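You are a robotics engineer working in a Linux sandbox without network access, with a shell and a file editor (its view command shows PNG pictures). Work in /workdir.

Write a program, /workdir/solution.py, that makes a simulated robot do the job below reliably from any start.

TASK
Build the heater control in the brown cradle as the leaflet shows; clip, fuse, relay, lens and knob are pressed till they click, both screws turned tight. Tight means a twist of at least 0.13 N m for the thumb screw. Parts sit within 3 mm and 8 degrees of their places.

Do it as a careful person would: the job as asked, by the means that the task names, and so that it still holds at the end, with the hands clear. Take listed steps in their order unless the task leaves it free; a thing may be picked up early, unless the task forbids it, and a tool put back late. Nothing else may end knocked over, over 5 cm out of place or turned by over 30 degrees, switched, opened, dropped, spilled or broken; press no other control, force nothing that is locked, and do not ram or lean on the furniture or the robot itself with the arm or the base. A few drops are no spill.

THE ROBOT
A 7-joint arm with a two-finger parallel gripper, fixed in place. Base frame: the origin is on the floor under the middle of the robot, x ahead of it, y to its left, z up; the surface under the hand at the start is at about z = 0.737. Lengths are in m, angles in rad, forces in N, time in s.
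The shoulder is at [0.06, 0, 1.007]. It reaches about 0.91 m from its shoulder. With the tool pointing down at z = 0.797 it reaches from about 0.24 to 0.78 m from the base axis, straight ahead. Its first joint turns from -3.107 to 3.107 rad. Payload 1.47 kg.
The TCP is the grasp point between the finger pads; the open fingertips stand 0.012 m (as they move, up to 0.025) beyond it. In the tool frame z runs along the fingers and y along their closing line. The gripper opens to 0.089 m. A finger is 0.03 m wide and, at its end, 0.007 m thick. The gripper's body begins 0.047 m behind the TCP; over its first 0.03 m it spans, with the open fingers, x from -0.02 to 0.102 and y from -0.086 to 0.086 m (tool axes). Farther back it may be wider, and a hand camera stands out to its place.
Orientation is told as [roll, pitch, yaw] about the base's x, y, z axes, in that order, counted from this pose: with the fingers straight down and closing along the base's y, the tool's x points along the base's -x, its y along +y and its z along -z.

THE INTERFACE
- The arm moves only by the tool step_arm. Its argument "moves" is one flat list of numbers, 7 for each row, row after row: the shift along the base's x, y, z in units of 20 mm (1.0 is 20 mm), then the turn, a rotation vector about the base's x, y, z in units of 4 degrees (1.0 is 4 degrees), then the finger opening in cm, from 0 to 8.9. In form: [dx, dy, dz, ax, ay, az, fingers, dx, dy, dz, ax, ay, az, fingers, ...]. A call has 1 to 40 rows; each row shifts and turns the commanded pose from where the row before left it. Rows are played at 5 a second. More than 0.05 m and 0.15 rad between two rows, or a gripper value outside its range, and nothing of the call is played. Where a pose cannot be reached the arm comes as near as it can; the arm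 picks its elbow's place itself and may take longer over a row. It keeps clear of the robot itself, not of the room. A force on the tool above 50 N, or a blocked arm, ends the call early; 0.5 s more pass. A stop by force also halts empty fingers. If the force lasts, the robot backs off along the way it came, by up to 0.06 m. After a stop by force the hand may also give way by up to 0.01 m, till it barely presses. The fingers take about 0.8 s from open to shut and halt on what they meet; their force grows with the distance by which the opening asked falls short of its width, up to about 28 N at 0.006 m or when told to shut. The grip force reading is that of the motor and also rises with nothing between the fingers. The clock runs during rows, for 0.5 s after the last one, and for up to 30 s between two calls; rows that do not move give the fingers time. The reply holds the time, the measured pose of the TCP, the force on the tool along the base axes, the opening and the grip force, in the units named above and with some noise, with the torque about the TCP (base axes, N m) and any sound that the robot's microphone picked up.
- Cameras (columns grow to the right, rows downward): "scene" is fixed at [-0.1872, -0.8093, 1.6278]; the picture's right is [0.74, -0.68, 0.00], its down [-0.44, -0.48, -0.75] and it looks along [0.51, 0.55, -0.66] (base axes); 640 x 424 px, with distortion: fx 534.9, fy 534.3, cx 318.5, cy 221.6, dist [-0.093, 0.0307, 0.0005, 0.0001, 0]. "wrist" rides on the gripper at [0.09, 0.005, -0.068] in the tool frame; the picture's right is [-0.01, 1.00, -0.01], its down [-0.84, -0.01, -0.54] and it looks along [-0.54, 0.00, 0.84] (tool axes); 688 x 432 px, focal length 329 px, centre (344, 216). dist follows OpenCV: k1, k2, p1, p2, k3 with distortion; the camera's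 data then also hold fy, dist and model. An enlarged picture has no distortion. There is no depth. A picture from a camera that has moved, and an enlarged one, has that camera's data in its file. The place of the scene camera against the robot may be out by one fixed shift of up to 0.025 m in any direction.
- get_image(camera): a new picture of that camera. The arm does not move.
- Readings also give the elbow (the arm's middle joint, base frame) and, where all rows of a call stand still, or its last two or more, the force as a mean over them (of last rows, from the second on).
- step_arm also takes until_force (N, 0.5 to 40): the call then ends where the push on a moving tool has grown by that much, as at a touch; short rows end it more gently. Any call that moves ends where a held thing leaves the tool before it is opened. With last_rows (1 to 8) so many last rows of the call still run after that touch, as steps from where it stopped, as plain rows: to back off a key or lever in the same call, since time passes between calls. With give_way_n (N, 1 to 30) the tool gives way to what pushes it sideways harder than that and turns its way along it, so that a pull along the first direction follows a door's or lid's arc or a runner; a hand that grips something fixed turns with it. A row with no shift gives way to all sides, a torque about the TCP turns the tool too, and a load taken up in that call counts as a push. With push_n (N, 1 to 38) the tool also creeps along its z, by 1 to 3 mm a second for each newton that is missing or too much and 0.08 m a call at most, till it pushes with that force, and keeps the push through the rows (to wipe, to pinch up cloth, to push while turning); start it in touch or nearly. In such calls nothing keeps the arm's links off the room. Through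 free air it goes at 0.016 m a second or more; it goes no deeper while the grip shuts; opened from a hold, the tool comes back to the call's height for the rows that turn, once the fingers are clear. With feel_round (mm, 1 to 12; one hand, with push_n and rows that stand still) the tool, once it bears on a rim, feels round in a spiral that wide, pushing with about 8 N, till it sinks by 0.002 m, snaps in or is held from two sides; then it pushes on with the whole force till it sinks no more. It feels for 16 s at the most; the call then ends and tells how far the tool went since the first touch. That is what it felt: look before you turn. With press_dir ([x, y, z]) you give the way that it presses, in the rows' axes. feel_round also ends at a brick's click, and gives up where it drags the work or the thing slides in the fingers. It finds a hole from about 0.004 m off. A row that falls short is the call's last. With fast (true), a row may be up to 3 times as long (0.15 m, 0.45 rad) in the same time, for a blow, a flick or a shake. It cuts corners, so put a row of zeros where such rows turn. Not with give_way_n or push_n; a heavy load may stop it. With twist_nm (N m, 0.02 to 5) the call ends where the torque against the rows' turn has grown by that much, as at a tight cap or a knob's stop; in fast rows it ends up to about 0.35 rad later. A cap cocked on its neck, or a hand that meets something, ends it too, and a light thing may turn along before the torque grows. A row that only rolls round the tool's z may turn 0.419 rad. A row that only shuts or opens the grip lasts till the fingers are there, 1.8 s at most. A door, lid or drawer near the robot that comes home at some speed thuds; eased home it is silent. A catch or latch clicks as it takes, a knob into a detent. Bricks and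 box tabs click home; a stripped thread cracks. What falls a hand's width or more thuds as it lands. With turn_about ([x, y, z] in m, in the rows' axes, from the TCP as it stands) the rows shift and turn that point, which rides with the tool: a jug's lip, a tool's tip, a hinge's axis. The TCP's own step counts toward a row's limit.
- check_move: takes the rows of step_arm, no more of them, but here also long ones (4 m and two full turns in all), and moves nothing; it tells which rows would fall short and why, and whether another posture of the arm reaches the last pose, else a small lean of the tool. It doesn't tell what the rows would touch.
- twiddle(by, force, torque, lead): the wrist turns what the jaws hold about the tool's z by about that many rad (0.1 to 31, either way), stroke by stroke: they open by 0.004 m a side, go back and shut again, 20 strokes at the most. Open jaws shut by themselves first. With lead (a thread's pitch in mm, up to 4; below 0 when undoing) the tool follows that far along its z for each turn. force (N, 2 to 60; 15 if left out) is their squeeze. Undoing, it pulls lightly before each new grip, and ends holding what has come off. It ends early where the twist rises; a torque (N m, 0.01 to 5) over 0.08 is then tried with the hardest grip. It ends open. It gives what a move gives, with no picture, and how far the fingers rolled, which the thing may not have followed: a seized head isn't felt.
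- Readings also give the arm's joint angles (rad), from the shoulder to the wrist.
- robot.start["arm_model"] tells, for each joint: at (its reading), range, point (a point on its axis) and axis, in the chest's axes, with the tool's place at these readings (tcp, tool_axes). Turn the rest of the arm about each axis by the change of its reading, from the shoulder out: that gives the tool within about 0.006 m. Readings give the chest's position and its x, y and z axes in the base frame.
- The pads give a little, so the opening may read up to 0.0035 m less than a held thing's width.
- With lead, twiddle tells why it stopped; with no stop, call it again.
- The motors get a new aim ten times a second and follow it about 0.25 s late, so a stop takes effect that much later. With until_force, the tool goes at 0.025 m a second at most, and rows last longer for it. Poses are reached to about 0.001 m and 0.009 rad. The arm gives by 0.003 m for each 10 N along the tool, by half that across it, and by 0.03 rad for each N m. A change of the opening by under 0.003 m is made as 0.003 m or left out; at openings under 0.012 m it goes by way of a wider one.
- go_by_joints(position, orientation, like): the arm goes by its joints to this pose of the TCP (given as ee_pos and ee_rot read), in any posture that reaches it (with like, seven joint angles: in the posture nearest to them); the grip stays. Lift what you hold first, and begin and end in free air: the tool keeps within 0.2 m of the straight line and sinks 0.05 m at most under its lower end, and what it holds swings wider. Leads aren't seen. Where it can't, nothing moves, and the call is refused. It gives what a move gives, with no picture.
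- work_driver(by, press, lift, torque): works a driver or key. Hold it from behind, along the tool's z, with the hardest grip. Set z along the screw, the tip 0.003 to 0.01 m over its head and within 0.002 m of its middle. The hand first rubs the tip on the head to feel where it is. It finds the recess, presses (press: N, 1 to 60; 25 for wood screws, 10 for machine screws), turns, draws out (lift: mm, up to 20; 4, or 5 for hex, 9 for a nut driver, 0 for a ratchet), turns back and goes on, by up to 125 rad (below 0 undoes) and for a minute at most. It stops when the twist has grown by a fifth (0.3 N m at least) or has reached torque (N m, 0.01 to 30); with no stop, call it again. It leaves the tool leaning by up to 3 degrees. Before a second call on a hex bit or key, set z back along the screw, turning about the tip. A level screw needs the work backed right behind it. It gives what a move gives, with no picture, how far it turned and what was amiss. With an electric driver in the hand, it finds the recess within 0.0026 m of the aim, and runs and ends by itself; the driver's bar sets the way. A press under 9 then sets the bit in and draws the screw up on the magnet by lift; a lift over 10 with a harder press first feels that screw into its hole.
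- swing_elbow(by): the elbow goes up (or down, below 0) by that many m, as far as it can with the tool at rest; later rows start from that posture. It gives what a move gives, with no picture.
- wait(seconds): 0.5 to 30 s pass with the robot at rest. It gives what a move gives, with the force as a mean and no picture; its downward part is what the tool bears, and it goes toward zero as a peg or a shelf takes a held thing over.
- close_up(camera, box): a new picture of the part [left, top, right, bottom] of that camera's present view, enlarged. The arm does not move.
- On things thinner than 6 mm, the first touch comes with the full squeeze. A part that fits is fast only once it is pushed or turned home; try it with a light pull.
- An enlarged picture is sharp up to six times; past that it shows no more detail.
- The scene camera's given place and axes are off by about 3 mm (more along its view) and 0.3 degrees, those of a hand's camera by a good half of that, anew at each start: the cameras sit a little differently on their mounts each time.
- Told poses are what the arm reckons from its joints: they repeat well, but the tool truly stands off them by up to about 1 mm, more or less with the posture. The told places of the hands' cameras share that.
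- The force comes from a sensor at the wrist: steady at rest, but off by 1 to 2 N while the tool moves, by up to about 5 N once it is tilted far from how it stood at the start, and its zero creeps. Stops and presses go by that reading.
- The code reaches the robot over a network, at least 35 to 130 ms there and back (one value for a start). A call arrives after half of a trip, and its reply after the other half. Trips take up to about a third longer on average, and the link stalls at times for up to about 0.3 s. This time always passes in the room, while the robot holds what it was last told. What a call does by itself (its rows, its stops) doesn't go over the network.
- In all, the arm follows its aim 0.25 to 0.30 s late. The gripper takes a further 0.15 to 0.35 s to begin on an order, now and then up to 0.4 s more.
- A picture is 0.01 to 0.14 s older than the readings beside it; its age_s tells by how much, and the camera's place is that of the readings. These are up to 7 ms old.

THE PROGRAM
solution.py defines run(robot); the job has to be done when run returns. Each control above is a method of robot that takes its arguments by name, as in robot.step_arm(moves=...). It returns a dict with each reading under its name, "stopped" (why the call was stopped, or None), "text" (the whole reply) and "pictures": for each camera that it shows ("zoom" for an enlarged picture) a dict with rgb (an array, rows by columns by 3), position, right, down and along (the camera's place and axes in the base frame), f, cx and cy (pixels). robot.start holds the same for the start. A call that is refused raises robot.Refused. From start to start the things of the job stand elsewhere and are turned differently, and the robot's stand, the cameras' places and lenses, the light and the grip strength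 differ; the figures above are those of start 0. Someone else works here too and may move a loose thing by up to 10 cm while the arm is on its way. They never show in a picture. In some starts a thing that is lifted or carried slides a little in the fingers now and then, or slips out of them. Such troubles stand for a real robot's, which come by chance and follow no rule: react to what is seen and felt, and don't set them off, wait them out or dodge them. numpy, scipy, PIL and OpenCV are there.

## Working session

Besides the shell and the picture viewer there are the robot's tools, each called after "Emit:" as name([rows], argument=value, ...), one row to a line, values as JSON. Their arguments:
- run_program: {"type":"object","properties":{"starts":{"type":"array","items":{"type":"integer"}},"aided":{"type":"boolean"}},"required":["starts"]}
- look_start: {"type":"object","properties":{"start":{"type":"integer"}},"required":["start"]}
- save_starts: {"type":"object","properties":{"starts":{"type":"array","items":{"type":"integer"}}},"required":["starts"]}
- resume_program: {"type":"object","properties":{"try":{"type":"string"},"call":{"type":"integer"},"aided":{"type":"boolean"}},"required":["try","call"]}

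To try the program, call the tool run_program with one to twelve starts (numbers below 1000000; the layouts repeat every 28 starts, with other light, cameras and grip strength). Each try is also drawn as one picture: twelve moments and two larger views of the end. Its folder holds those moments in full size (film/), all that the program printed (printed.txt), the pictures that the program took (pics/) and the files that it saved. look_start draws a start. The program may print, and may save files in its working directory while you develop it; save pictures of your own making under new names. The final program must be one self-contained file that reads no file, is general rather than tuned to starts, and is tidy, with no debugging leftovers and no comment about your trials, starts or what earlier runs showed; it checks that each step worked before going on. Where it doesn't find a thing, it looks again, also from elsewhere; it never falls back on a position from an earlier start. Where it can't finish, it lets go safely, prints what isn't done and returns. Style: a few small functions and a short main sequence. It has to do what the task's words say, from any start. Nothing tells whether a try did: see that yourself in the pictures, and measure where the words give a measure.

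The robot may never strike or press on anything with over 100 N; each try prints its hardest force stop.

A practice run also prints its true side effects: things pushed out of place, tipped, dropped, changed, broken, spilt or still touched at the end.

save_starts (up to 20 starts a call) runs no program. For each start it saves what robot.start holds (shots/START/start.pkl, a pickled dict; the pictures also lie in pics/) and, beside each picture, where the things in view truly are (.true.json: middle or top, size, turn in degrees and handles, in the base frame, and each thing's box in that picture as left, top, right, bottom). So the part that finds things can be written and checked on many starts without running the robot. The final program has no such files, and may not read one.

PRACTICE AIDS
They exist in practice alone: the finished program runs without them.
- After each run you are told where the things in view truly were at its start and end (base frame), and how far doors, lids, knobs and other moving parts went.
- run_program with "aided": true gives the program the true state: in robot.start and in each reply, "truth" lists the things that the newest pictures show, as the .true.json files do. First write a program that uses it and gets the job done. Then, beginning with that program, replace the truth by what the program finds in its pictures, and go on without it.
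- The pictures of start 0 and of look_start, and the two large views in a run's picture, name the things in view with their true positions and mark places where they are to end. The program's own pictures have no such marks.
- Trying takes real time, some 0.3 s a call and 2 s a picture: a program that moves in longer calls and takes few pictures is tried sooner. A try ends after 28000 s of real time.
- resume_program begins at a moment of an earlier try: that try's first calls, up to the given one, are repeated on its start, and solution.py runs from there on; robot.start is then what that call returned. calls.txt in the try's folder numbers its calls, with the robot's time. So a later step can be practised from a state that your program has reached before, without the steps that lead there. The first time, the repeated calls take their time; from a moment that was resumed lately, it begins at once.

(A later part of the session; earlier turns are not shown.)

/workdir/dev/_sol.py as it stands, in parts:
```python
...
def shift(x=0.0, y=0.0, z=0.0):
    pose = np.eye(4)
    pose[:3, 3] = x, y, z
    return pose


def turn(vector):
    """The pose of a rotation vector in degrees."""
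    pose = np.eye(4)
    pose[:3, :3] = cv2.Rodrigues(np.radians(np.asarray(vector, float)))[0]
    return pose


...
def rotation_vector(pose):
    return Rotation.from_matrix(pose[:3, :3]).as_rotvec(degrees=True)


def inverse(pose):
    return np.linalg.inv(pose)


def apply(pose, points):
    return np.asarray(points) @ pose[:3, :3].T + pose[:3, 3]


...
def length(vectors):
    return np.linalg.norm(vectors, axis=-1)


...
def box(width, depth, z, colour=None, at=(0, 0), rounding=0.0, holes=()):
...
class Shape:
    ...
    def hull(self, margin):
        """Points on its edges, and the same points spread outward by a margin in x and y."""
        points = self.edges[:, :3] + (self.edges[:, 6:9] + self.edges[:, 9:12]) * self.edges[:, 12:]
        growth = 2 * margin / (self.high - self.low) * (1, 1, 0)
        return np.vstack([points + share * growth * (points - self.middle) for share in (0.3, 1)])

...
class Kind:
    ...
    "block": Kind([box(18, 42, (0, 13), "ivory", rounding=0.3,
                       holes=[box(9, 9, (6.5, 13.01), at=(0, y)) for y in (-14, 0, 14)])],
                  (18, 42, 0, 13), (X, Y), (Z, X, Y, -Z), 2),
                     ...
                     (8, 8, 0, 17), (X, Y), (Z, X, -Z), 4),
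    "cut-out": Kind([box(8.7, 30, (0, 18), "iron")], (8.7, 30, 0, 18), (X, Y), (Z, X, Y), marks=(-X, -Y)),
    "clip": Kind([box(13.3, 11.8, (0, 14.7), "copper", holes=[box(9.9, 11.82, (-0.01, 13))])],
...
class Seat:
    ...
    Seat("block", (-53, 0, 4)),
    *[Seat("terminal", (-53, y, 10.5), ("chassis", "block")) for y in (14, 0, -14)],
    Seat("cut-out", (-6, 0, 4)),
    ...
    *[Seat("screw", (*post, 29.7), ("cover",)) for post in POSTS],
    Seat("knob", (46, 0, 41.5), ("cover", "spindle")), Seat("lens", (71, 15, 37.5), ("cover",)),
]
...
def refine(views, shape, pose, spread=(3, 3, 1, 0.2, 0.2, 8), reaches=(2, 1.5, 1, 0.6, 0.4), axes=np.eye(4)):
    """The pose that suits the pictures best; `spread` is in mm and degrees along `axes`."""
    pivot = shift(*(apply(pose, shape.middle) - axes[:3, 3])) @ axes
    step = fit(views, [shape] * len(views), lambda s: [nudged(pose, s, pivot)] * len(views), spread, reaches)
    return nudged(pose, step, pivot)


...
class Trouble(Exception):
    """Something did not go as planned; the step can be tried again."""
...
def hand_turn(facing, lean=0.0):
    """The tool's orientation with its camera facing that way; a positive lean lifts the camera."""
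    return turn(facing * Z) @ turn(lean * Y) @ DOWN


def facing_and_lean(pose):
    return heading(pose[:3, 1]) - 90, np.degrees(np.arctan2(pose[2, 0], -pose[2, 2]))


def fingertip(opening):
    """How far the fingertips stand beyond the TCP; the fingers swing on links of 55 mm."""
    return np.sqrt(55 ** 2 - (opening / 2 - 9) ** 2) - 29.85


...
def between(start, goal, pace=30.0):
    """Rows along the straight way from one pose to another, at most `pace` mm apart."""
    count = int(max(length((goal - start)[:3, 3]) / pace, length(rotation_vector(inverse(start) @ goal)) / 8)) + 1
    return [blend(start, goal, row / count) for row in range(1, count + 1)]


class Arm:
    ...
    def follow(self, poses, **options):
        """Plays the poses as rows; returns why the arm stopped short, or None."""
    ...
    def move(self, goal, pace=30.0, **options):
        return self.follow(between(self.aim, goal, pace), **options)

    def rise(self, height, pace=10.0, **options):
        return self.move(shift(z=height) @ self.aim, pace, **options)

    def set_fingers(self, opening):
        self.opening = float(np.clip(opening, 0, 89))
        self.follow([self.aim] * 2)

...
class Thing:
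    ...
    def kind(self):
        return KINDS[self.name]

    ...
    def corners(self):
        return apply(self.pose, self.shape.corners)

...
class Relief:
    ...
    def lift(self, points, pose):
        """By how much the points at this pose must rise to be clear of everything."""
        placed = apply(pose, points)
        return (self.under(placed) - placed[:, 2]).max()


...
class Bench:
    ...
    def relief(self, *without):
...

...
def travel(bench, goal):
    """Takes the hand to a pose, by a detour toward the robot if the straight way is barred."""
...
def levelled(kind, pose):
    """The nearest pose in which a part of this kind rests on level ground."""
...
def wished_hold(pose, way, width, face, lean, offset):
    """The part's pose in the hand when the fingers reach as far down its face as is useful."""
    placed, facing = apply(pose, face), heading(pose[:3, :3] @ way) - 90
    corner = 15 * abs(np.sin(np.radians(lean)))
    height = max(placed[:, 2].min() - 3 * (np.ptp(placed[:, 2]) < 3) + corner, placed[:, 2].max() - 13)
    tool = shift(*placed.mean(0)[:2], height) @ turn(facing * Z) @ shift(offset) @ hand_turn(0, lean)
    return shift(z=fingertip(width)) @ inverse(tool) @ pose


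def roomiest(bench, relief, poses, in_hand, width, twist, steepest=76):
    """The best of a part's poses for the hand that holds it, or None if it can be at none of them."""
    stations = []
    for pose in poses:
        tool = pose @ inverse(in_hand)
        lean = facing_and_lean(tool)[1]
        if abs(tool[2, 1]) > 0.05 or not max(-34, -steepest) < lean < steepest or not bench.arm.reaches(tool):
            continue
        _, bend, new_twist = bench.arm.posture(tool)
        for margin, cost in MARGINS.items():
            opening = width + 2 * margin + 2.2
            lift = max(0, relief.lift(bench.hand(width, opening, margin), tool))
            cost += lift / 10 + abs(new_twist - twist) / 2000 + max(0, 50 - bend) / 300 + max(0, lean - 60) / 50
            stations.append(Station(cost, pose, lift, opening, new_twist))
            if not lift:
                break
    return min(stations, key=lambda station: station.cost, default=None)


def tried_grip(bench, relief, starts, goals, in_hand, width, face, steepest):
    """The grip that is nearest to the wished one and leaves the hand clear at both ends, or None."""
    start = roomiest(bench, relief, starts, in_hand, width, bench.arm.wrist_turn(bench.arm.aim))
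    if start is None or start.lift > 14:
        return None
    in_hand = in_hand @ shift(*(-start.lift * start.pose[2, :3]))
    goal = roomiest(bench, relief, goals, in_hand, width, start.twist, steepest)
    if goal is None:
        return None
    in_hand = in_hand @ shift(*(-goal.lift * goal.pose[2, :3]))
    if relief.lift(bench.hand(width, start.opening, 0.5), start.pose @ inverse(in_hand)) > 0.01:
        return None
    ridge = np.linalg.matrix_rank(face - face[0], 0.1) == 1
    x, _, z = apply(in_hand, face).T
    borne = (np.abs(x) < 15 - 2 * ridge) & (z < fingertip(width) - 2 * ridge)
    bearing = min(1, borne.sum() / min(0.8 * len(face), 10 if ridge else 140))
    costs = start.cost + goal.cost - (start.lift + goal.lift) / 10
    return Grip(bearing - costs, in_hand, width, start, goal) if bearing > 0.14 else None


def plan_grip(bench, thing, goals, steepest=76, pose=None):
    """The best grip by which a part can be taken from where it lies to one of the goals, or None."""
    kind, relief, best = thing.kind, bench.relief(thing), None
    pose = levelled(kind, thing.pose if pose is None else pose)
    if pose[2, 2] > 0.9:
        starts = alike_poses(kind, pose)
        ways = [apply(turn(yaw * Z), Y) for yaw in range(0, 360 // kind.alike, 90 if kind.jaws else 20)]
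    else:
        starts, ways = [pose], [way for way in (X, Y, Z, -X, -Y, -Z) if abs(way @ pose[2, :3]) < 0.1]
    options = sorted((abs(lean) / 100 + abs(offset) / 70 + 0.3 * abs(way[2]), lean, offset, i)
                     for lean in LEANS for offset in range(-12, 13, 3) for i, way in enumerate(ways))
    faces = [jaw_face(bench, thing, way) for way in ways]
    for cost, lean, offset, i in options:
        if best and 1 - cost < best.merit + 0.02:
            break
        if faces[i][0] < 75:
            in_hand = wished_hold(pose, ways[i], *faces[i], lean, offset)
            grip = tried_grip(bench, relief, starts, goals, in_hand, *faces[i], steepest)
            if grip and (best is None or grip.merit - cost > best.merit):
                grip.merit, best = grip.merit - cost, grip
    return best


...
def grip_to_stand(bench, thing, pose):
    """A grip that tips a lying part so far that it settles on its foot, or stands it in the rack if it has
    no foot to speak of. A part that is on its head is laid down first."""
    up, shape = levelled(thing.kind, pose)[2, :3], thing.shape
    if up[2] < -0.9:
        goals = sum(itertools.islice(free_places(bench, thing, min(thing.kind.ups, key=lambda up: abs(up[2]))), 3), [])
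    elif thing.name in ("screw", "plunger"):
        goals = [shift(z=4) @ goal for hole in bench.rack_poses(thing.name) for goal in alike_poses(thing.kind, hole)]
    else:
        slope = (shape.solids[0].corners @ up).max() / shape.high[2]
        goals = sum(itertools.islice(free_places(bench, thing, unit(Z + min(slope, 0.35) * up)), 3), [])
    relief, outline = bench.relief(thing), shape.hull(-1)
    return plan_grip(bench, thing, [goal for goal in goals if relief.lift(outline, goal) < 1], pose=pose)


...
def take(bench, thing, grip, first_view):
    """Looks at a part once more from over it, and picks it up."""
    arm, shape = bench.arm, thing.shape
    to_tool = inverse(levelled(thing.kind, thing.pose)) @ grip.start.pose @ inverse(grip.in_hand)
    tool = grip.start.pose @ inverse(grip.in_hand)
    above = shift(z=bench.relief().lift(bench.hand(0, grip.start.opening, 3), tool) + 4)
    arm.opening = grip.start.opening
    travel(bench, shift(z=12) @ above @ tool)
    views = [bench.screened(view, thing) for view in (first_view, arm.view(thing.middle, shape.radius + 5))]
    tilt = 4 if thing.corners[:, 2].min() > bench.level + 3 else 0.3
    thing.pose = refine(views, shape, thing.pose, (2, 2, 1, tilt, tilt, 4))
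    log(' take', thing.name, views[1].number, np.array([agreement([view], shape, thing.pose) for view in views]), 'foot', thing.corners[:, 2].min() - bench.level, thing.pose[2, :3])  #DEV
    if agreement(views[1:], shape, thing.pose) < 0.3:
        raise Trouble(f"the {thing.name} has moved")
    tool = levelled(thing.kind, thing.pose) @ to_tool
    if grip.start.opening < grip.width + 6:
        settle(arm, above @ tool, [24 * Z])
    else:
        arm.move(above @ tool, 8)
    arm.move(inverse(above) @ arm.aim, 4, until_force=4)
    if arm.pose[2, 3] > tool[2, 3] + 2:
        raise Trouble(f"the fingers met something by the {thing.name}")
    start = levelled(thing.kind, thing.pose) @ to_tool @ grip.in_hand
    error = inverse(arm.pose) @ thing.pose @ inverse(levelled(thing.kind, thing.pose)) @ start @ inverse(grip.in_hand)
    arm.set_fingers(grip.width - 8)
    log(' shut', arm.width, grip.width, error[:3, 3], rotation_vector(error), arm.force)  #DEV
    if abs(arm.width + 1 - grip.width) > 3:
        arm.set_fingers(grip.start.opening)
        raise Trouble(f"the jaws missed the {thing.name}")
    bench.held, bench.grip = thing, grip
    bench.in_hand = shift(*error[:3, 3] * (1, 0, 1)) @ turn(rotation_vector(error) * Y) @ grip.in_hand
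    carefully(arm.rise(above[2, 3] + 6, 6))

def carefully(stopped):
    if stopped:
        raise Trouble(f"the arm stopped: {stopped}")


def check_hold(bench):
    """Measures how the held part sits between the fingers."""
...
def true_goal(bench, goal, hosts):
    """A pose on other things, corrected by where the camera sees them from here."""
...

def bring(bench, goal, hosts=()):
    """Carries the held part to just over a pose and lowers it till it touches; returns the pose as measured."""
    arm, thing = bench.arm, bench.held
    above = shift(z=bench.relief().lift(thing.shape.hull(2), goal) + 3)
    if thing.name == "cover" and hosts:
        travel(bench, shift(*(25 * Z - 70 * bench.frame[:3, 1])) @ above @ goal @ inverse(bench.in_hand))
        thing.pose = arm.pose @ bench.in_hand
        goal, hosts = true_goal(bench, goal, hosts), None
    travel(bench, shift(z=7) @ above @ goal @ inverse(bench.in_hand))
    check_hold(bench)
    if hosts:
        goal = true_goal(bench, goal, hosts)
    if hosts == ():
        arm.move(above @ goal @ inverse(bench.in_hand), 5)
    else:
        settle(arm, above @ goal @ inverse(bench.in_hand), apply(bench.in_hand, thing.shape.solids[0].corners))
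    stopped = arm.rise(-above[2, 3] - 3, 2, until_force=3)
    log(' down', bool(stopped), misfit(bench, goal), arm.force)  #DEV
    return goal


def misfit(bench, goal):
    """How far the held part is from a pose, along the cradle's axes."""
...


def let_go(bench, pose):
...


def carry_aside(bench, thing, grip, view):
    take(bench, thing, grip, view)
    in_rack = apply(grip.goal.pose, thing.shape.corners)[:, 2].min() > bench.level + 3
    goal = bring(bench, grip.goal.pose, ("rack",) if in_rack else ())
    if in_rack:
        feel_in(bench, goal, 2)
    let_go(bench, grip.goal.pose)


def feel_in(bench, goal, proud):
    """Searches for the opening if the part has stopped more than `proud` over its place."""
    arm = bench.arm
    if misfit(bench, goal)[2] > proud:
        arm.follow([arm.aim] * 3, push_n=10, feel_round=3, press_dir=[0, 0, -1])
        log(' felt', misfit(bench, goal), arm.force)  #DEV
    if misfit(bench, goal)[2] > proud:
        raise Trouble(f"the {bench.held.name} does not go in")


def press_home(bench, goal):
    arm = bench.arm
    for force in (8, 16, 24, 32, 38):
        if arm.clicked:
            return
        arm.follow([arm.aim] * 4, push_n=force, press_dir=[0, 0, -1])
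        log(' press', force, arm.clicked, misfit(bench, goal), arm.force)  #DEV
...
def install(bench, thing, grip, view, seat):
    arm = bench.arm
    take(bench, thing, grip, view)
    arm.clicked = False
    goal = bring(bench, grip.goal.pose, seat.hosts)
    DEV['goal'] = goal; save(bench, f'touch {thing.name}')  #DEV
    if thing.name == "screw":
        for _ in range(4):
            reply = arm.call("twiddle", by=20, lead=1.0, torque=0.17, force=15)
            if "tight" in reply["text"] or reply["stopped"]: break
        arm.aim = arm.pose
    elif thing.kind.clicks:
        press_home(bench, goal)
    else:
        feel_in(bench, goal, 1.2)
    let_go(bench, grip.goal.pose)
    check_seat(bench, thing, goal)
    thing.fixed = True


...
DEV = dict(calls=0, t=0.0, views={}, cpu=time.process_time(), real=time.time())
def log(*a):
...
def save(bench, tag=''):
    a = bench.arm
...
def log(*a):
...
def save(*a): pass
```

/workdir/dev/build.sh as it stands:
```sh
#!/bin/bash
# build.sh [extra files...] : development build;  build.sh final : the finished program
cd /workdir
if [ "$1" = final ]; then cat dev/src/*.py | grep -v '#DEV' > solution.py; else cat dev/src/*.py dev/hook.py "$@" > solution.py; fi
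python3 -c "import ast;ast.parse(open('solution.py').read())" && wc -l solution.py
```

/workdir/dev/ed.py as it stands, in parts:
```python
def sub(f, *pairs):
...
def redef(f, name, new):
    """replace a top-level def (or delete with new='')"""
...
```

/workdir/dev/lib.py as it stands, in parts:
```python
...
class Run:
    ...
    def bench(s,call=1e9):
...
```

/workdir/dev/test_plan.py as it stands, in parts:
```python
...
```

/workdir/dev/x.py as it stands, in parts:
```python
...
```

```bash
cd /workdir/dev && python3 - <<'E'
from ed import *
sub('h_grip','''    corner = 15 * abs(np.sin(np.radians(lean)))
    height = max(placed[:, 2].min() - 3 * (np.ptp(placed[:, 2]) < 3) + corner, placed[:, 2].max() - 13)
''','''    over_bottom = 15 * abs(np.sin(np.radians(lean))) if pose[2, 2] > 0.9 else -7
    height = max(placed[:, 2].min() + over_bottom, placed[:, 2].max() - 13)
''')
E
python3 t1.py; python3 test_plan.py | tail -n +7; cd ..; echo "LAST=10" > dev/x.py && dev/build.sh dev/x.py
```

```text
[1. 0. 0.] 0.9372566568009923 [681.74  68.98 746.57]
[np.float64(-4.0), np.float64(-4.0), np.float64(-4.0)]
[0. 1. 0.] -15 -9 4.5 75.0 0 [ -5.36  23.97 -13.33  26.1 ] [-60.   0. -79.]
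[0. 1. 0.] -15 0 4.5 75.0 1.5 [ 3.33 21.64 -4.64 23.77] [-60.   0. -79.]
[0. 1. 0.] -15 9 4.5 75.0 10.5 [12.02 19.31  4.06 21.44] [-60.   0. -79.]
[0. 1. 0.] -20 -9 5.9 70.0 0 [ -4.95  25.82 -12.7   28.64] [-60.   0. -79.]
[0. 1. 0.] -20 0 5.9 70.0 1.2 [ 3.51 22.74 -4.24 25.56] [-60.   0. -79.]
[0. 1. 0.] -20 9 5.9 70.0 10.2 [11.97 19.66  4.22 22.48] [-60.   0. -79.]
[0. 1. 0.] -25 -9 7.3 65.0 0 [ -4.27  27.52 -11.75  31.01] [-15.5    7.05  25.65]
[0. 1. 0.] -25 0 7.3 65.0 0.7 [ 3.88 23.72 -3.59 27.2 ] [-15.5    7.05  25.65]
[0. 1. 0.] -25 9 7.3 65.0 9.7 [12.04 19.91  4.57 23.4 ] [-15.5    7.05  25.65]
   aside clip merit 0.83 w 12.5 mid [-0.   0.  20.8] | f/l [-106.    0.] lift 3.7 gap 8 tw -14 | f/l [-60.  -0.] lift 0.0 gap 8 tw -59
   stand clip merit 0.31 w 12.5 mid [-10.1   0.   23.6] | f/l [-240.   -5.] lift 5.3 gap 8 tw 111 | f/l [-210.   66.] lift 1.0 gap 8 tw 141
3.4 clip merit 0.90 w 12.5 mid [-0.   0.  19.4] | f/l [-210.    0.] lift 0.0 gap 8 tw 93 | f/l [-139.    0.] lift 0.8 gap 8 tw -6
0.1 capacitor merit 0.86 w 7.5 mid [-3.   0.  25.9] | f/l [-196.    0.] lift 0.0 gap 8 tw 76 | f/l [-229.    0.] lift 5.6 gap 8 tw 82
   stand relay merit 0.64 w 22.5 mid [-3.7 -0.  23.5] | f/l [-16. -15.] lift 2.4 gap 8 tw -77 | f/l [-30.  56.] lift 0.2 gap 8 tw -142
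1.0 relay merit 0.39 w 16.9 mid [ 0.  -0.  33.6] | f/l [-120.    0.] lift 0.0 gap 8 tw -5 | f/l [-139.   -0.] lift 10.7 gap 8 tw -8
   stand fuse merit 0.00 w 30.0 mid [-6.5  0.  25.7] | f/l [-16. -10.] lift 8.5 gap 8 tw -85 | f/l [ 0. 67.] lift 0.6 gap 8 tw -144
1.1 fuse merit 0.61 w 9.4 mid [ 0.4 -0.  30.1] | f/l [-90.  -5.] lift 0.0 gap 8 tw -26 | f/l [-139.   -5.] lift 8.8 gap 3 tw -3
0.4 grommet merit 0.05 w 15.0 mid [-3.8 -0.  25.6] | f/l [-196.    0.] lift 0.0 gap 8 tw 76 | f/l [-49.   0.] lift 5.6 gap 3 tw -87
0.1 grommet merit 0.80 w 19.7 mid [-6.  -0.  23.5] | f/l [-106.    0.] lift 0.0 gap 8 tw -14 | f/l [-139.    0.] lift 3.4 gap 8 tw -14
0.2 plunger merit 0.85 w 7.8 mid [ 6.   0.  27.8] | f/l [-216.    0.] lift 0.0 gap 8 tw 97 | f/l [-229.    0.] lift 0.0 gap 8 tw 91
0.0 spindle merit 0.95 w 5.6 mid [ 0.   0.  33.6] | f/l [-216.    0.] lift 0.0 gap 8 tw 96 | f/l [-249.    0.] lift 0.0 gap 8 tw 99
0.6 lamp merit 0.74 w 6.8 mid [ 6.   0.  23.6] | f/l [-216.    0.] lift 0.0 gap 8 tw 97 | f/l [-269.    0.] lift 0.0 gap 5 tw 118
0.0 cover merit 0.93 w 54.4 mid [-0.   0.  21.2] | f/l [-196.    0.] lift 0.0 gap 8 tw 76 | f/l [-229.    0.] lift 0.0 gap 8 tw 84
   stand screw merit -0.02 w 16.9 mid [-9.1 -0.  25. ] | f/l [-16. -15.] lift 4.5 gap 8 tw -76 | f/l [-89.  75.] lift 1.5 gap 5 tw -135
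0.9 screw merit 0.96 w 16.9 mid [ 0.   0.  28.3] | f/l [-269.    0.] lift 0.0 gap 8 tw 95 | f/l [-229.    0.] lift 0.0 gap 8 tw 90
   stand screw merit -0.02 w 16.9 mid [-9.1 -0.  25. ] | f/l [-16. -15.] lift 4.5 gap 8 tw -76 | f/l [-89.  75.] lift 1.5 gap 5 tw -135
0.9 screw merit 0.96 w 16.9 mid [ 0.   0.  28.3] | f/l [-269.    0.] lift 0.0 gap 8 tw 95 | f/l [-249.    0.] lift 0.0 gap 8 tw 97
0.2 knob merit 0.87 w 26.2 mid [ 0.   0.  17.7] | f/l [-216.    0.] lift 0.7 gap 8 tw 96 | f/l [-249.    0.] lift 0.0 gap 8 tw 99
0.9 lens merit 0.57 w 12.2 mid [-9.   0.  22.5] | f/l [-216.    0.] lift 0.0 gap 8 tw 95 | f/l [-189.    0.] lift 0.7 gap 8 tw 37
1735 solution.py
```

```bash
cd /workdir/dev && python3 - <<'E'
from ed import *
sub('h_grip','twist, steepest=76):','twist, steepest=71):','goals, steepest=76, pose','goals, steepest=71, pose','shift(z=4) @ goal for hole','shift(z=6) @ goal for hole','(z < fingertip(width) - 2 * ridge)','(z < fingertip(width) - ridge)')
redef('i_handle','settle','''
def settle(arm, goal):
    """Comes down to a pose till the hand is as near to it as the joints' friction allows."""
    for _ in range(4):
        carefully(arm.follow([*between(arm.aim, shift(z=4) @ goal, 10), shift(z=2) @ goal, goal]))
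        log('  settle', (arm.pose - goal)[:3, 3], rotation_vector(inverse(goal) @ arm.pose))  #DEV
        if length((arm.pose - goal)[:2, 3]) < 0.4:
            return
''')
sub('i_handle','settle(arm, above @ tool, [24 * Z])','settle(arm, above @ tool)')
redef('i_handle','bring','''
def bring(bench, goal, hosts=()):
    """Carries the held part to just over a pose; returns the pose as measured from there."""
    arm, thing = bench.arm, bench.held
    above = shift(z=max(0, bench.relief().lift(thing.shape.hull(2), goal)) + 2.5)
    if thing.name == "cover" and hosts:
        travel(bench, shift(*(25 * Z - 70 * bench.frame[:3, 1])) @ above @ goal @ inverse(bench.in_hand))
        thing.pose = arm.pose @ bench.in_hand
        goal, hosts = true_goal(bench, goal, hosts), ()
    travel(bench, shift(z=5) @ above @ goal @ inverse(bench.in_hand))
    check_hold(bench)
    if hosts:
        goal = true_goal(bench, goal, hosts)
    settle(arm, above @ goal @ inverse(bench.in_hand))
    return goal
''')
redef('i_handle','feel_in','''
def feel_in(bench, goal, proud):
    """Lowers the held part to less than `proud` over its place; where it meets a rim it tries beside that spot."""
    arm = bench.arm
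    for attempt in range(24):
        aside = apply(turn(137.5 * attempt * Z), 0.4 * np.sqrt(max(0, attempt - 1)) * X)
        tool = shift(*aside) @ goal @ inverse(bench.in_hand)
        if attempt:
            over = shift(z=misfit(bench, goal)[2] + 2) @ tool
            arm.follow([shift(z=3) @ arm.aim, shift(z=2) @ over, over])
        stopped = arm.move(shift(z=-2) @ tool, 1.5, until_force=3)
        log(' down', attempt, bool(stopped), misfit(bench, goal), arm.force)  #DEV
        if misfit(bench, goal)[2] < proud:
            return
    raise Trouble(f"the {bench.held.name} does not go in")
''')
sub('i_handle','''    if in_rack:
        feel_in(bench, goal, 2)
    let_go(bench, grip.goal.pose)
''','''    feel_in(bench, goal, 1.2 if in_rack else 5)
    rest = levelled(thing.kind, grip.goal.pose)
    let_go(bench, shift(z=-6 if in_rack else bench.level - apply(rest, thing.shape.corners)[:, 2].min()) @ rest)
''','''    DEV['goal'] = goal; save(bench, f'touch {thing.name}')  #DEV
''','''    DEV['goal'] = goal; save(bench, f'touch {thing.name}')  #DEV
    feel_in(bench, goal, 3.5 if thing.kind.clicks else 7.5 if thing.name == "screw" else 1.5)
''','''    else:
        feel_in(bench, goal, 1.2)
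    let_go''','''    let_go''')
E
python3 test_plan.py | grep stand; cd ..; echo "LAST=12" > dev/x.py && dev/build.sh dev/x.py
```

```text
   stand clip merit 0.31 w 12.5 mid [-10.1   0.   23.6] | f/l [-240.   -5.] lift 5.3 gap 8 tw 111 | f/l [-210.   66.] lift 1.0 gap 8 tw 141
   stand relay merit 0.64 w 22.5 mid [-3.7 -0.  23.5] | f/l [-16. -15.] lift 2.4 gap 8 tw -77 | f/l [-30.  56.] lift 0.2 gap 8 tw -142
   stand fuse merit 0.00 w 30.0 mid [-6.5  0.  25.7] | f/l [-16. -10.] lift 8.5 gap 8 tw -85 | f/l [ 0. 67.] lift 0.6 gap 8 tw -144
   stand screw merit -0.00 w 16.9 mid [-7.7 -0.  26.8] | f/l [-16. -20.] lift 5.9 gap 8 tw -68 | f/l [-89.  70.] lift 0.6 gap 8 tw -135
   stand screw merit -0.00 w 16.9 mid [-7.7 -0.  26.8] | f/l [-16. -20.] lift 5.9 gap 8 tw -68 | f/l [-89.  70.] lift 0.6 gap 8 tw -135
1732 solution.py
```

Emit:
run_program(starts=[0,10])

```text
start 0: the program ran to its end; ended at 386 s after 248 calls; force stops 0; side effects: hc tray is still touched; hc clip is still touched; picture: runs/018_start0/film.png
truly, at the start (base frame, m): grey chassis middle [0.594, 0.215, 0.755], turned 2.0 degrees; ceramic terminal block middle [0.528, 0.296, 0.743], turned 50.0 degrees; brass terminal middle [0.305, -0.435, 0.748], turned -151.0 degrees; brass terminal middle [0.354, 0.001, 0.748], turned 111.0 degrees; brass terminal middle [0.509, -0.196, 0.741], turned 174.0 degrees; bimetal cut-out middle [0.416, 0.068, 0.746], turned -142.0 degrees; yellow capacitor middle [0.404, 0.164, 0.746], turned -98.0 degrees; cord grommet middle [0.426, 0.311, 0.746], turned -35.0 degrees; cord grommet middle [0.643, 0.006, 0.746], turned 21.0 degrees; neon lamp middle [0.259, -0.347, 0.75], turned -47.0 degrees; white cam spindle middle [0.367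, 0.075, 0.763], turned -58.0 degrees; green reset plunger middle [0.395, -0.341, 0.766], turned -94.0 degrees; cream cover middle [0.6, -0.2, 0.751], turned 90.0 degrees; copper saddle clip middle [0.331, -0.146, 0.743], turned 158.0 degrees; red fuse carrier middle [0.31, 0.038, 0.742], turned -134.0 degrees; blue relay middle [0.581, 0.011, 0.746], turned -11.0 degrees
truly, at the end (base frame, m): grey chassis middle [0.467, -0.098, 0.761], turned -94.0 degrees; ceramic terminal block middle [0.471, -0.044, 0.753], turned 87.0 degrees; brass terminal middle [0.471, -0.044, 0.764], turned 177.0 degrees; brass terminal middle [0.485, -0.045, 0.764], turned 177.0 degrees; brass terminal middle [0.457, -0.043, 0.764], turned -3.0 degrees; bimetal cut-out middle [0.468, -0.091, 0.756], turned -95.0 degrees; yellow capacitor middle [0.404, 0.164, 0.746], turned -98.0 degrees; cord grommet middle [0.426, 0.311, 0.746], turned -35.0 degrees; neon lamp middle [0.259, -0.347, 0.75], turned -47.0 degrees; white cam spindle middle [0.367, 0.075, 0.763], turned -58.0 degrees; green reset plunger middle [0.395, -0.341, 0.766], turned -94.0 degrees; cream cover middle [0.6, -0.2, 0.751], turned 90.0 degrees; copper saddle clip middle [0.468, -0.092, 0.761], turned 85.0 degrees; red fuse carrier middle [0.31, 0.038, 0.742], turned -134.0 degrees; thumb screw middle [0.555, -0.366, 0.746], turned 88.0 degrees; thumb screw middle [0.525, -0.271, 0.746], turned -82.0 degrees
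seat)
    ~~~~~~~^^^^^^^^^^^^^^^^^^^^^^^^^^^^^^^^
  File "solution.py", line 1573, in install
    press_home(bench, goal)
    ~~~~~~~~~~^^^^^^^^^^^^^
  File "solution.py", line 1551, in press_home
    raise Trouble(f"the {bench.held.name} does not click")
<run_path>.Trouble: the clip does not click

start 10: the program ran to its end; ended at 370 s after 251 calls; force stops 0; side effects: hc can is still touched; picture: runs/018_start10/film.png
truly, at the start (base frame, m): grey chassis middle [0.486, 0.19, 0.754], turned 37.0 degrees; ceramic terminal block middle [0.31, 0.306, 0.742], turned 72.0 degrees; brass terminal middle [0.571, 0.021, 0.746], turned -33.0 degrees; brass terminal middle [0.6, -0.018, 0.746], turned -150.0 degrees; brass terminal middle [0.521, -0.057, 0.746], turned 9.0 degrees; bimetal cut-out middle [0.569, 0.407, 0.745], turned 112.0 degrees; yellow capacitor middle [0.47, 0.386, 0.745], turned -31.0 degrees; cord grommet middle [0.365, 0.035, 0.745], turned 13.0 degrees; cord grommet middle [0.296, -0.053, 0.745], turned -95.0 degrees; neon lamp middle [0.32, -0.437, 0.748], turned -94.0 degrees; white cam spindle middle [0.413, 0.414, 0.762], turned -107.0 degrees; green reset plunger middle [0.418, -0.26, 0.765], turned -87.0 degrees; cream cover middle [0.57, -0.302, 0.749], turned -11.0 degrees; copper saddle clip middle [0.406, -0.115, 0.742], turned 168.0 degrees; red fuse carrier middle [0.349, 0.21, 0.741], turned 26.0 degrees; blue relay middle [0.72, 0.231, 0.745], turned -142.0 degrees
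truly, at the end (base frame, m): grey chassis middle [0.459, -0.01, 0.76], turned -86.0 degrees; ceramic terminal block middle [0.455, 0.043, 0.752], turned 94.0 degrees; brass terminal middle [0.455, 0.043, 0.762], turned 93.0 degrees; brass terminal middle [0.441, 0.042, 0.762], turned -87.0 degrees; brass terminal middle [0.469, 0.044, 0.762], turned -86.0 degrees; bimetal cut-out middle [0.457, -0.007, 0.76], turned -86.0 degrees; yellow capacitor middle [0.47, 0.386, 0.745], turned -31.0 degrees; cord grommet middle [0.365, 0.035, 0.745], turned 13.0 degrees; cord grommet middle [0.296, -0.053, 0.745], turned -95.0 degrees; neon lamp middle [0.32, -0.437, 0.748], turned -94.0 degrees; white cam spindle middle [0.413, 0.414, 0.762], turned -107.0 degrees; green reset plunger middle [0.418, -0.26, 0.765], turned -87.0 degrees; cream cover middle [0.57, -0.302, 0.749], turned -11.0 degrees; copper saddle clip middle [0.406, -0.115, 0.742], turned 168.0 degrees; red fuse carrier middle [0.349, 0.21, 0.741], turned 26.0 degrees; blue relay middle [0.72, 0.231, 0.745], turned -142.0 degrees
kind.clicks else 7.5 if thing.name == "screw" else 1.5)
    ~~~~~~~^^^^^^^^^^^^^^^^^^^^^^^^^^^^^^^^^^^^^^^^^^^^^^^^^^^^^^^^^^^^^^^^^^^^^^^^^^^^^^^^^^
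  File "solution.py", line 1540, in feel_in
    raise Trouble(f"the {bench.held.name} does not go in")
<run_path>.Trouble: the cut-out does not go in
```

```bash
cd /workdir && cat > dev/lg <<'E'
#!/bin/bash
# lg RUN [from-call] [exclude-regex]
awk -v f=${2:-0} '{n=substr($1,2)+0; if ($1 ~ /^\[/ && n>=f) print}' /workdir/runs/$1/log.txt | grep -Ev "${3:-SAVE|identify}" | sed -E 's/^\[([0-9]+) t[0-9]+ c[0-9]+ r[0-9]+\]/\1/; s/ +/ /g; s/\[ /[/g; s/ \]/]/g; s/([ \[-])0\./\1./g; s/-?\. /0 /g; s/-?\.\]/0]/g' | cut -c1-200
E
sed -i 's#; s/-?\\. /0 /g; s/-?\\.\\]/0\]/g##' dev/lg; chmod +x dev/lg; dev/lg 018_start0 60 'SAVE|identify|settle'; echo; dev/lg 018_start10 180
```

```text
74 FOUND 20 of 20 ['screw', 'terminal', 'fuse', 'screw', 'clip', 'relay']
76 grip chassis merit .80 w 58.6 mid [. . 10.] | f/l [-178. .] lift .7 gap 8 tw 20 | f/l [86. .] lift 6.1 gap 8 tw 80
78 take chassis 78 [.82 .87] foot -.64 [. -. 1.]
81 shut 58.2 58.56 [.41 .31 -.43] [-.18 .13 -.] [-.2 -.8 1.1]
84 hold chassis 84 .85 [-.37 -.04 -.28] [-.02 -.2 -.03] 58.2
85 host cradle 85 .9 [.09 . -.12] [-.01 -.04 -.03]
87 down 0 True [.33 .77 4.51] [.1 -.4 -.9]
89 down 1 True [.45 .48 .31] [-.2 -.4 .1]
92 seat chassis 92 .85 [.58 .72 .57] [-.03 -.01 .07]
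94 grip block merit .10 w 42.4 mid [6. -. 27.5] | f/l [-130. .] lift .7 gap 8 tw -18 | f/l [-94. .] lift 9.0 gap 8 tw -93
96 take block 96 [.9 .94] foot -.33 [. -. 1.]
99 shut 42.2 42.41 [.54 .3 -.68] [-.06 -.02 .08] [. -.6 .1]
102 hold block 102 .83 [. -.41 .16] [.14 -.24 -.18] 42.2
103 host chassis 103 .88 [.89 .38 -.37] [-. .19 .05]
107 down 0 True [-.5 .2 .52] [.2 -.4 .5]
110 seat block 110 .88 [.03 .39 .16] [.69 .43 .22]
112 grip terminal merit .27 w 8.1 mid [5.9 . 23.] | f/l [-159. -5.] lift .0 gap 8 tw -17 | f/l [-94. -5.] lift 5.6 gap 8 tw -83
114 take terminal 114 [.76 .85] foot .32 [. . 1.]
117 shut 8.0 8.08 [.39 -.13 -.35] [-.09 .05 .34] [.2 -.5 .1]
120 hold terminal 120 .75 [-.04 .03 .01] [-.15 -.78 .04] 8.0
121 host chassis 121 .86 [.84 .54 -.01] [-.03 .14 .03]
121 host block 121 .86 [.87 .85 -.01] [-.02 .15 -.08]
123 down 0 True [-.21 .38 -.06] [.1 -.6 .3]
126 seat terminal 126 .89 [-.51 .42 -.21] [-.21 .67 .27]
128 grip terminal merit .26 w 8.1 mid [9. . 22.3] | f/l [-151. -.] lift .0 gap 5 tw -91 | f/l [-184. -.] lift 4.3 gap 8 tw -3
130 take terminal 130 [.81 .83] foot .71 [-. . 1.]
133 shut 8.0 8.08 [.42 .11 .52] [-.3 -.19 .07] [. -.6 -.1]
136 hold terminal 136 .82 [-.51 -.03 .01] [-.11 -.53 .06] 8.0
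137 host chassis 137 .88 [.82 .42 -.26] [.06 .02 .01]
137 host block 137 .83 [.9 .68 -.26] [.06 .02 -.1]
142 down 0 True [-.16 -.05 .14] [-.2 -.5 .7]
145 seat terminal 145 .84 [-.25 .12 .1] [.34 .47 -.99]
147 grip terminal NONE
147 aside terminal merit .24 w 21.2 mid [-12. . 22.4] | f/l [-186. .] lift 6.7 gap 5 tw -18 | f/l [-210. .] lift .0 gap 8 tw -9
149 take terminal 149 [.8 .82] foot -.05 [1. . -.]
153 shut 21.1 21.2 [.36 .19 .3] [.01 -.13 -.03] [.2 -.4 .]
156 hold terminal 156 .85 [-.63 -.17 .01] [-.12 2.04 .12] 21.1
158 down 0 True [.09 .75 -.01] [.1 -.6 .4]
162 grip terminal merit -.32 w 8.1 mid [-7.8 -. 27.1] | f/l [59. -10.] lift 10.0 gap 8 tw 66 | f/l [-270. 69.] lift 1.1 gap 8 tw 157
164 take terminal 164 [.8 .89] foot .06 [1. -. .]
167 shut 8.0 8.08 [-.48 .64 -.] [-.01 .31 -.13] [. -.4 .1]
171 hold terminal 171 .67 [-.12 .6 .01] [.01 .46 -.04] 8.0
173 down 0 True [-.17 -.08 .13] [-.7 -1.1 .5]
177 grip terminal merit .36 w 8.1 mid [9. -. 22.3] | f/l [. .] lift .0 gap 8 tw 137 | f/l [-184. -.] lift 4.3 gap 8 tw -3
179 take terminal 179 [.86 .84] foot .94 [. -. 1.]
182 shut 8.0 8.08 [.1 .26 -.71] [.18 -.25 -.23] [. -.5 .2]
185 hold terminal 185 .75 [-.1 .18 .01] [-.1 -.51 .04] 8.0
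186 host chassis 186 .88 [.86 .45 .01] [.06 .03 -.02]
186 host block 186 .85 [.87 .41 .01] [.05 .03 -.38]
191 down 0 True [-.79 -.03 .57] [. -.6 .7]
194 seat terminal 194 .83 [-.7 .7 -.33] [.2 .31 -.21]
200 marks cut-out 198 [1. . .]: 2.2 [-1. -. -.]: 20.1 [. 1. .]: 1.2 [-. -1. -.]: 9.6 [. . 1.]: 6.9 [-. -. -1.]: .0
200 grip cut-out merit .79 w 8.8 mid [-.1 . 23.9] | f/l [-232. -5.] lift .0 gap 8 tw 53 | f/l [-184. -5.] lift 3.3 gap 8 tw -8
202 take cut-out 202 [.85 .85] foot -.22 [. -. 1.]
205 shut 9.3 8.78 [.41 .21 -.36] [-.12 -.22 -.28] [.1 -.8 .2]
208 hold cut-out 208 .7 [-.59 -.01 .01] [.21 .02 -.1] 9.3
209 host chassis 209 .86 [.55 .29 -.07] [.08 .03 -.01]
211 down 0 True [-.34 .29 .13] [-.4 -.6 .4]
214 seat cut-out 214 .89 [-.36 .19 .24] [-.21 -1.48 -.53]
216 grip clip merit .05 w 13.4 mid [-6.6 -. 27.1] | f/l [-112. -15.] lift 7.5 gap 8 tw -55 | f/l [-120. 56.] lift .9 gap 8 tw -142
218 take clip 218 [.93 .93] foot .34 [-. 1. .]
221 shut 13.4 13.43 [.32 -.24 .06] [-. .17 -.] [. -.8 -.2]
224 hold clip 224 .83 [-.31 .06 .03] [.06 -3.05 .26] 13.4
226 down 0 True [-.23 -.01 .28] [-.3 . .6]
230 grip clip merit .83 w 13.4 mid [-. -. 19.] | f/l [-120. .] lift .0 gap 8 tw -99 | f/l [-184. -.] lift .0 gap 8 tw -9
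232 take clip 232 [.8 .9] foot .0 [. . 1.]
235 shut 13.4 13.43 [-.51 -.24 -.01] [-.2 .24 .14] [-.1 -.4 .1]
238 hold clip 238 .9 [-.19 -.13 .02] [.03 2.81 -.2] 13.4
239 host chassis 239 .89 [.04 .38 -.14] [.07 .04 .]
239 host cut-out 239 .77 [-.45 .65 -.14] [.07 .04 -.41]
243 down 0 True [-.16 -.25 2.04] [-.1 -.6 .4]
244 press 8 False [-. .69 1.63] [-3.1 -.7 8.8]
245 press 16 False [.04 .89 1.43] [-6.2 -.1 15.9]
246 press 24 False [.47 1.53 -.68] [-7.7 1.1 23.3]
247 press 32 False [.46 1.63 -.78] [-11.8 2.1 33.]
248 press 38 False [.54 1.86 -.88] [-13.8 2.6 37.8]
248 TROUBLE the clip does not click
248 Traceback (most recent call last):

180 down 6 True [-.92 -.46 1.85] [-.3 .4 .2]
182 down 7 True [.77 -.66 1.45] [-.2 .2 .3]
185 seat terminal 185 .86 [.48 -1.04 .67] [-.02 1.4 -.47]
191 marks cut-out 189 [1. . .]: 1.0 [-1. -. -.]: 29.4 [. 1. .]: 2.0 [-. -1. -.]: 14.3 [. . 1.]: 5.4 [-. -. -1.]: .0
191 grip cut-out merit .46 w 30.2 mid [. -. 21.3] | f/l [-248. .] lift .0 gap 8 tw 106 | f/l [-87. -.] lift .9 gap 3 tw -94
193 take cut-out 193 [.93 .81] foot .6 [-.01 . 1.]
196 shut 29.9 30.21 [-.21 -.53 -.5] [-.27 .11 -.18] [-.2 .2 .3]
199 hold cut-out 199 .71 [.12 .78 .05] [-.17 -3.97 .22] 29.9
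200 host chassis 200 .83 [-.03 -.33 .36] [-.01 .1 .17]
201 settle [-.68 -.31 -.24] [-.19 .05 .2]
202 settle [.52 .49 -.14] [.14 -.18 -.31]
203 settle [.42 .59 -.04] [.1 -.18 .2]
204 settle [-.48 -.11 .26] [.1 -.18 .2]
205 down 0 True [.28 .25 1.91] [-.1 .2 .5]
207 down 1 True [.39 .44 1.91] [-.1 .3 .5]
209 down 2 True [.11 .07 2.09] [-.3 .2 .8]
211 down 3 True [.12 .27 1.89] [-.1 . .4]
213 down 4 True [.07 . 2.1] [.3 .3 1.4]
215 down 5 True [-.11 .26 2.] [-.2 .1 .9]
217 down 6 True [-.51 .28 4.1] [.7 -.5 -.2]
219 down 7 True [.54 -.68 6.] [-.3 .1 .5]
221 down 8 True [-.46 .89 2.] [-.4 .3 .8]
223 down 9 True [-.39 .22 4.1] [2.4 1. -.2]
225 down 10 True [.45 -.08 5.29] [-.1 . .3]
227 down 11 True [-.54 .15 4.59] [-.3 -.1 -.1]
229 down 12 True [.72 -1.7 5.7] [-.2 . .4]
231 down 13 True [.39 1.22 5.4] [-.4 .3 .4]
233 down 14 True [-.95 -1.1 6.] [-.2 .1 .8]
235 down 15 True [1.43 -.4 6.] [-.3 . .5]
237 down 16 True [-.67 .71 2.1] [-.5 . .7]
239 down 17 True [-.19 -1.38 5.7] [-.5 . .9]
241 down 18 True [2.05 .95 6.] [-.2 . .4]
243 down 19 True [-1.72 -.04 5.3] [-.1 . .4]
245 down 20 True [1.7 -1.5 6.1] [-.3 . .7]
247 down 21 True [.07 1.4 5.2] [-.3 . .2]
249 down 22 True [-.62 -1.62 5.9] [-.3 .2 .6]
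251 down 23 True [2.26 .23 6.] [-.3 .2 .6]
251 TROUBLE the cut-out does not go in
251 Traceback (most recent call last):
```

```bash
cd /workdir && dev/lg 018_start10 0 'SAVE|identify|settle' | awk '$1<181'; grep -A16 '^=== 246' runs/018_start0/text.txt | grep -Ev 'chest|joint|elbow'; grep -hEv '^(===| time|ee_|ft_|wrist_|grip_|finger_|joint|elbow|chest|mean|stopped in row)' runs/018_start*/text.txt | sed 's/[0-9.-]//g' | sort | uniq -c | sort -rn | cut -c1-200 | head
```

```text
22 cal [.29 .75 -5.58 -.03 -.09 -.03 .56 .8 -.22 -.11 .1 -.18 .12] [.77 .78 .79 .84 .91 .85 .78 .7 .72]
69 FOUND 20 of 20 ['fuse', 'relay', 'screw', 'screw', 'clip']
71 grip chassis merit .75 w 58.4 mid [-. . 10.1] | f/l [-143. .] lift .6 gap 8 tw -13 | f/l [-267. -.] lift 6.1 gap 8 tw 85
73 take chassis 73 [.82 .88] foot .06 [. . 1.]
76 shut 58.3 58.42 [.05 -.91 .97] [.04 .23 .09] [-.3 .3 2.]
79 hold chassis 79 .86 [-.21 -. -.05] [-.03 -.02 .19] 58.3
80 host cradle 80 .88 [.34 .07 .22] [.01 -.11 .03]
83 down 0 True [-.13 -.09 4.85] [. .2 -.7]
85 down 1 True [-.29 -.04 2.95] [-.1 .2 -.7]
87 down 2 True [-.27 .07 4.05] [-.3 1.2 .6]
89 down 3 True [-.55 .34 .15] [-2.4 .2 3.9]
92 seat chassis 92 .87 [-.58 .27 .12] [-.07 . .02]
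94 grip block merit .05 w 42.3 mid [6. -. 27.5] | f/l [-108. -.] lift .6 gap 8 tw -21 | f/l [-87. -.] lift 9.1 gap 8 tw -88
96 take block 96 [.77 .93] foot .42 [-. -.01 1.]
99 shut 42.1 42.3 [-.09 -.2 -.33] [-.55 -.18 .01] [-.1 . .2]
102 hold block 102 .86 [-.32 -.64 .19] [-.28 -.26 -.02] 42.1
103 host chassis 103 .87 [.39 .83 .53] [.01 .15 .07]
108 down 0 True [-.35 -.45 3.92] [-.3 .1 -.1]
110 down 1 True [.18 .25 5.1] [-.6 . .]
112 down 2 True [.44 -.59 4.02] [.1 .2 -.3]
114 down 3 True [-.52 .07 4.62] [-.2 -.1 .1]
116 down 4 True [-.16 -.88 .09] [-.2 . .4]
119 seat block 119 .91 [-.34 -.19 -.01] [.67 .6 .18]
121 grip terminal merit .35 w 8.1 mid [-6. -. 22.3] | f/l [-172. .] lift .0 gap 8 tw -15 | f/l [-267. .] lift 4.3 gap 8 tw 92
123 take terminal 123 [.82 .86] foot .79 [. -. 1.]
126 shut 7.9 8.06 [-.09 -.16 .7] [.19 .13 .2] [-.1 -.1 .2]
129 hold terminal 129 .73 [-1.1 -.68 -.02] [.58 .07 .11] 7.9
130 host chassis 130 .89 [-.01 .72 .45] [.02 -.06 -.]
130 host block 130 .82 [. .7 .45] [.02 -.06 -.28]
133 down 0 True [-.5 .17 -1.26] [. .1 .4]
136 seat terminal 136 .84 [.66 -.19 -.38] [.05 .03 .17]
138 grip terminal merit .33 w 8.1 mid [9. -. 22.3] | f/l [57. -.] lift .0 gap 8 tw 126 | f/l [-177. -.] lift 4.3 gap 8 tw 3
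140 take terminal 140 [.85 .87] foot 1.1 [-. -. 1.]
143 shut 7.9 8.06 [.06 .1 .19] [.09 .2 -.03] [. . .2]
146 hold terminal 146 .8 [-.29 .19 .01] [-.17 -.28 .08] 7.9
147 host chassis 147 .9 [.31 .34 .52] [.03 -.03 .04]
147 host block 147 .82 [.56 .55 .52] [.03 -.03 -.22]
149 down 0 True [-.07 .42 .03] [-.1 .1 .5]
152 seat terminal 152 .88 [-.32 .71 -.25] [.21 .64 -.76]
154 grip terminal merit .39 w 8.1 mid [9. -. 22.3] | f/l [-239. .] lift .0 gap 8 tw 58 | f/l [-177. .] lift 4.3 gap 8 tw 3
156 take terminal 156 [.79 .88] foot 1.37 [. -. 1.]
159 shut 7.9 8.06 [.26 .04 -.48] [-.04 .17 .2] [.1 .3 .1]
162 hold terminal 162 .75 [.5 .3 .03] [.05 -1.26 .04] 7.9
163 host chassis 163 .9 [.14 .26 .33] [.03 -.01 .01]
163 host block 163 .84 [.31 .57 .32] [.03 -.01 -.2]
168 down 0 True [.07 -.08 1.62] [-.2 .3 .2]
170 down 1 True [-.13 -.17 1.52] [.1 .2 .4]
172 down 2 True [-.12 .03 1.72] [-.2 .2 .3]
174 down 3 True [-.45 .72 1.65] [. .2 .3]
176 down 4 True [-.13 -.5 1.65] [-.1 .2 .2]
178 down 5 True [1.03 .43 1.65] [-.2 .5 .6]
180 down 6 True [-.92 -.46 1.85] [-.3 .4 .2]
=== 246 step_arm {'push_n': 24, 'press_dir': [0, 0, -1]} 4 
 time: 383.6
ee_pos: [0.47, -0.092, 0.7771]
ee_rot: [0.007, -0.043, 3.065]
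ft_force: [-7.7, 1.1, 23.3]
mean force: [-7.36, 0.61, 21.0]
wrist_torque: [-0.01, 0.03, -0.02]
grip_width: 0.0134
finger_force: 18.9
=== 247 step_arm {'push_n': 32, 'press_dir': [0, 0, -1]} 4 
 time: 385.0
ee_pos: [0.4701, -0.092, 0.777]
    125   times; it has an f, cx and cy of its own
     35  taken
      5 out of reach, approached as far as the arm can: row 
```

```bash
cd /workdir/dev && python3 - <<'E'
from ed import *
sub('b_kit','box(9, 9, (6.5, 13.01)','box(9, 9, (6, 13.01)','(-53, y, 10.5)','(-53, y, 10)','Kind([box(8.7, 30, (0, 18), "iron")], (8.7, 30, 0, 18)','Kind([box(8.9, 30, (0, 18), "iron")], (9, 30, 0, 18)',
 '''    Seat("knob", (46, 0, 41.5), ("cover", "spindle")), Seat("lens", (71, 15, 37.5), ("cover",)),''','''    Seat("lens", (71, 15, 37.5), ("cover",)), Seat("knob", (46, 0, 41.5), ("cover", "spindle")),''')
sub('i_handle','''    tilt = 4 if thing.corners[:, 2].min() > bench.level + 3 else 0.3
    thing.pose = refine(views, shape, thing.pose, (2, 2, 1, tilt, tilt, 4))
''','''    foot = thing.corners[:, 2].min() - bench.level
    if foot < 3:
        thing.pose = refine(views, shape, shift(z=-foot) @ thing.pose, (2, 2, 0.02, 0.1, 0.1, 4))
    else:
        thing.pose = refine(views, shape, thing.pose, (2, 2, 0.3, 3, 3, 4))
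''','arm.set_fingers(grip.width - 8)','arm.set_fingers(0)',
'def feel_in(bench, goal, proud):','def feel_in(bench, goal, proud, force=10):','range(24)','range(12)','0.4 * np.sqrt','0.7 * np.sqrt',
'arm.move(shift(z=-2) @ tool, 1.5, until_force=3)','arm.move(shift(z=-1.5) @ tool, 1.5, until_force=force)',
'feel_in(bench, goal, 1.2 if in_rack else 5)','feel_in(bench, goal, 1.2 if in_rack else 5, 3)',
'''    elif thing.kind.clicks:
        press_home(bench, goal)
    let_go(bench, grip.goal.pose)
''','''    let_go(bench, grip.goal.pose)
    if thing.kind.clicks and not arm.clicked:
        press_home(arm, thing, goal)
''')
redef('i_handle','press_home','''
def press_home(arm, thing, goal):
    """Presses on a part with the shut fingers, harder and harder till it clicks."""
    tool = shift(*apply(goal, (thing.shape.high[2] + fingertip(0)) * Z)) @ hand_turn(facing_and_lean(arm.aim)[0])
    arm.set_fingers(0)
    settle(arm, shift(z=7) @ tool)
    arm.move(shift(z=-2) @ tool, 2, until_force=4)
    log(' touch', (arm.pose - tool)[:3, 3])  #DEV
    for force in (14, 22, 30, 38):
        if not arm.clicked:
            arm.follow([arm.aim] * 5, push_n=force, give_way_n=3)
            log(' press', force, arm.clicked, (arm.pose - tool)[:3, 3], rotation_vector(arm.pose @ inverse(tool)), arm.force)  #DEV
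    arm.rise(30, 6)
    if not arm.clicked:
        raise Trouble(f"the {thing.name} does not click")
''')
E
cd ..; grep SAVE runs/018_start0/log.txt | tail -3; grep finger_force runs/018_start0/text.txt | awk '$2>5{printf "%d ", $2}'; printf "LAST=20\nRESUME=('018_start0',228)\n" > dev/x.py && dev/build.sh dev/x.py
```

```text
[214 t336 c40 r233] SAVE before clip
[228 t359 c42 r249] SAVE during clip
[242 t378 c44 r266] SAVE touch clip
27 27 27 27 28 27 27 22 22 22 23 22 22 23 27 28 27 27 27 27 28 27 27 28 28 28 28 27 26 27 26 27 28 27 27 28 27 27 27 28 27 27 28 28 27 27 27 28 28 27 27 18 19 19 18 19 19 19 18 18 18 19 18 19 18 18 18 19 1741 solution.py
```

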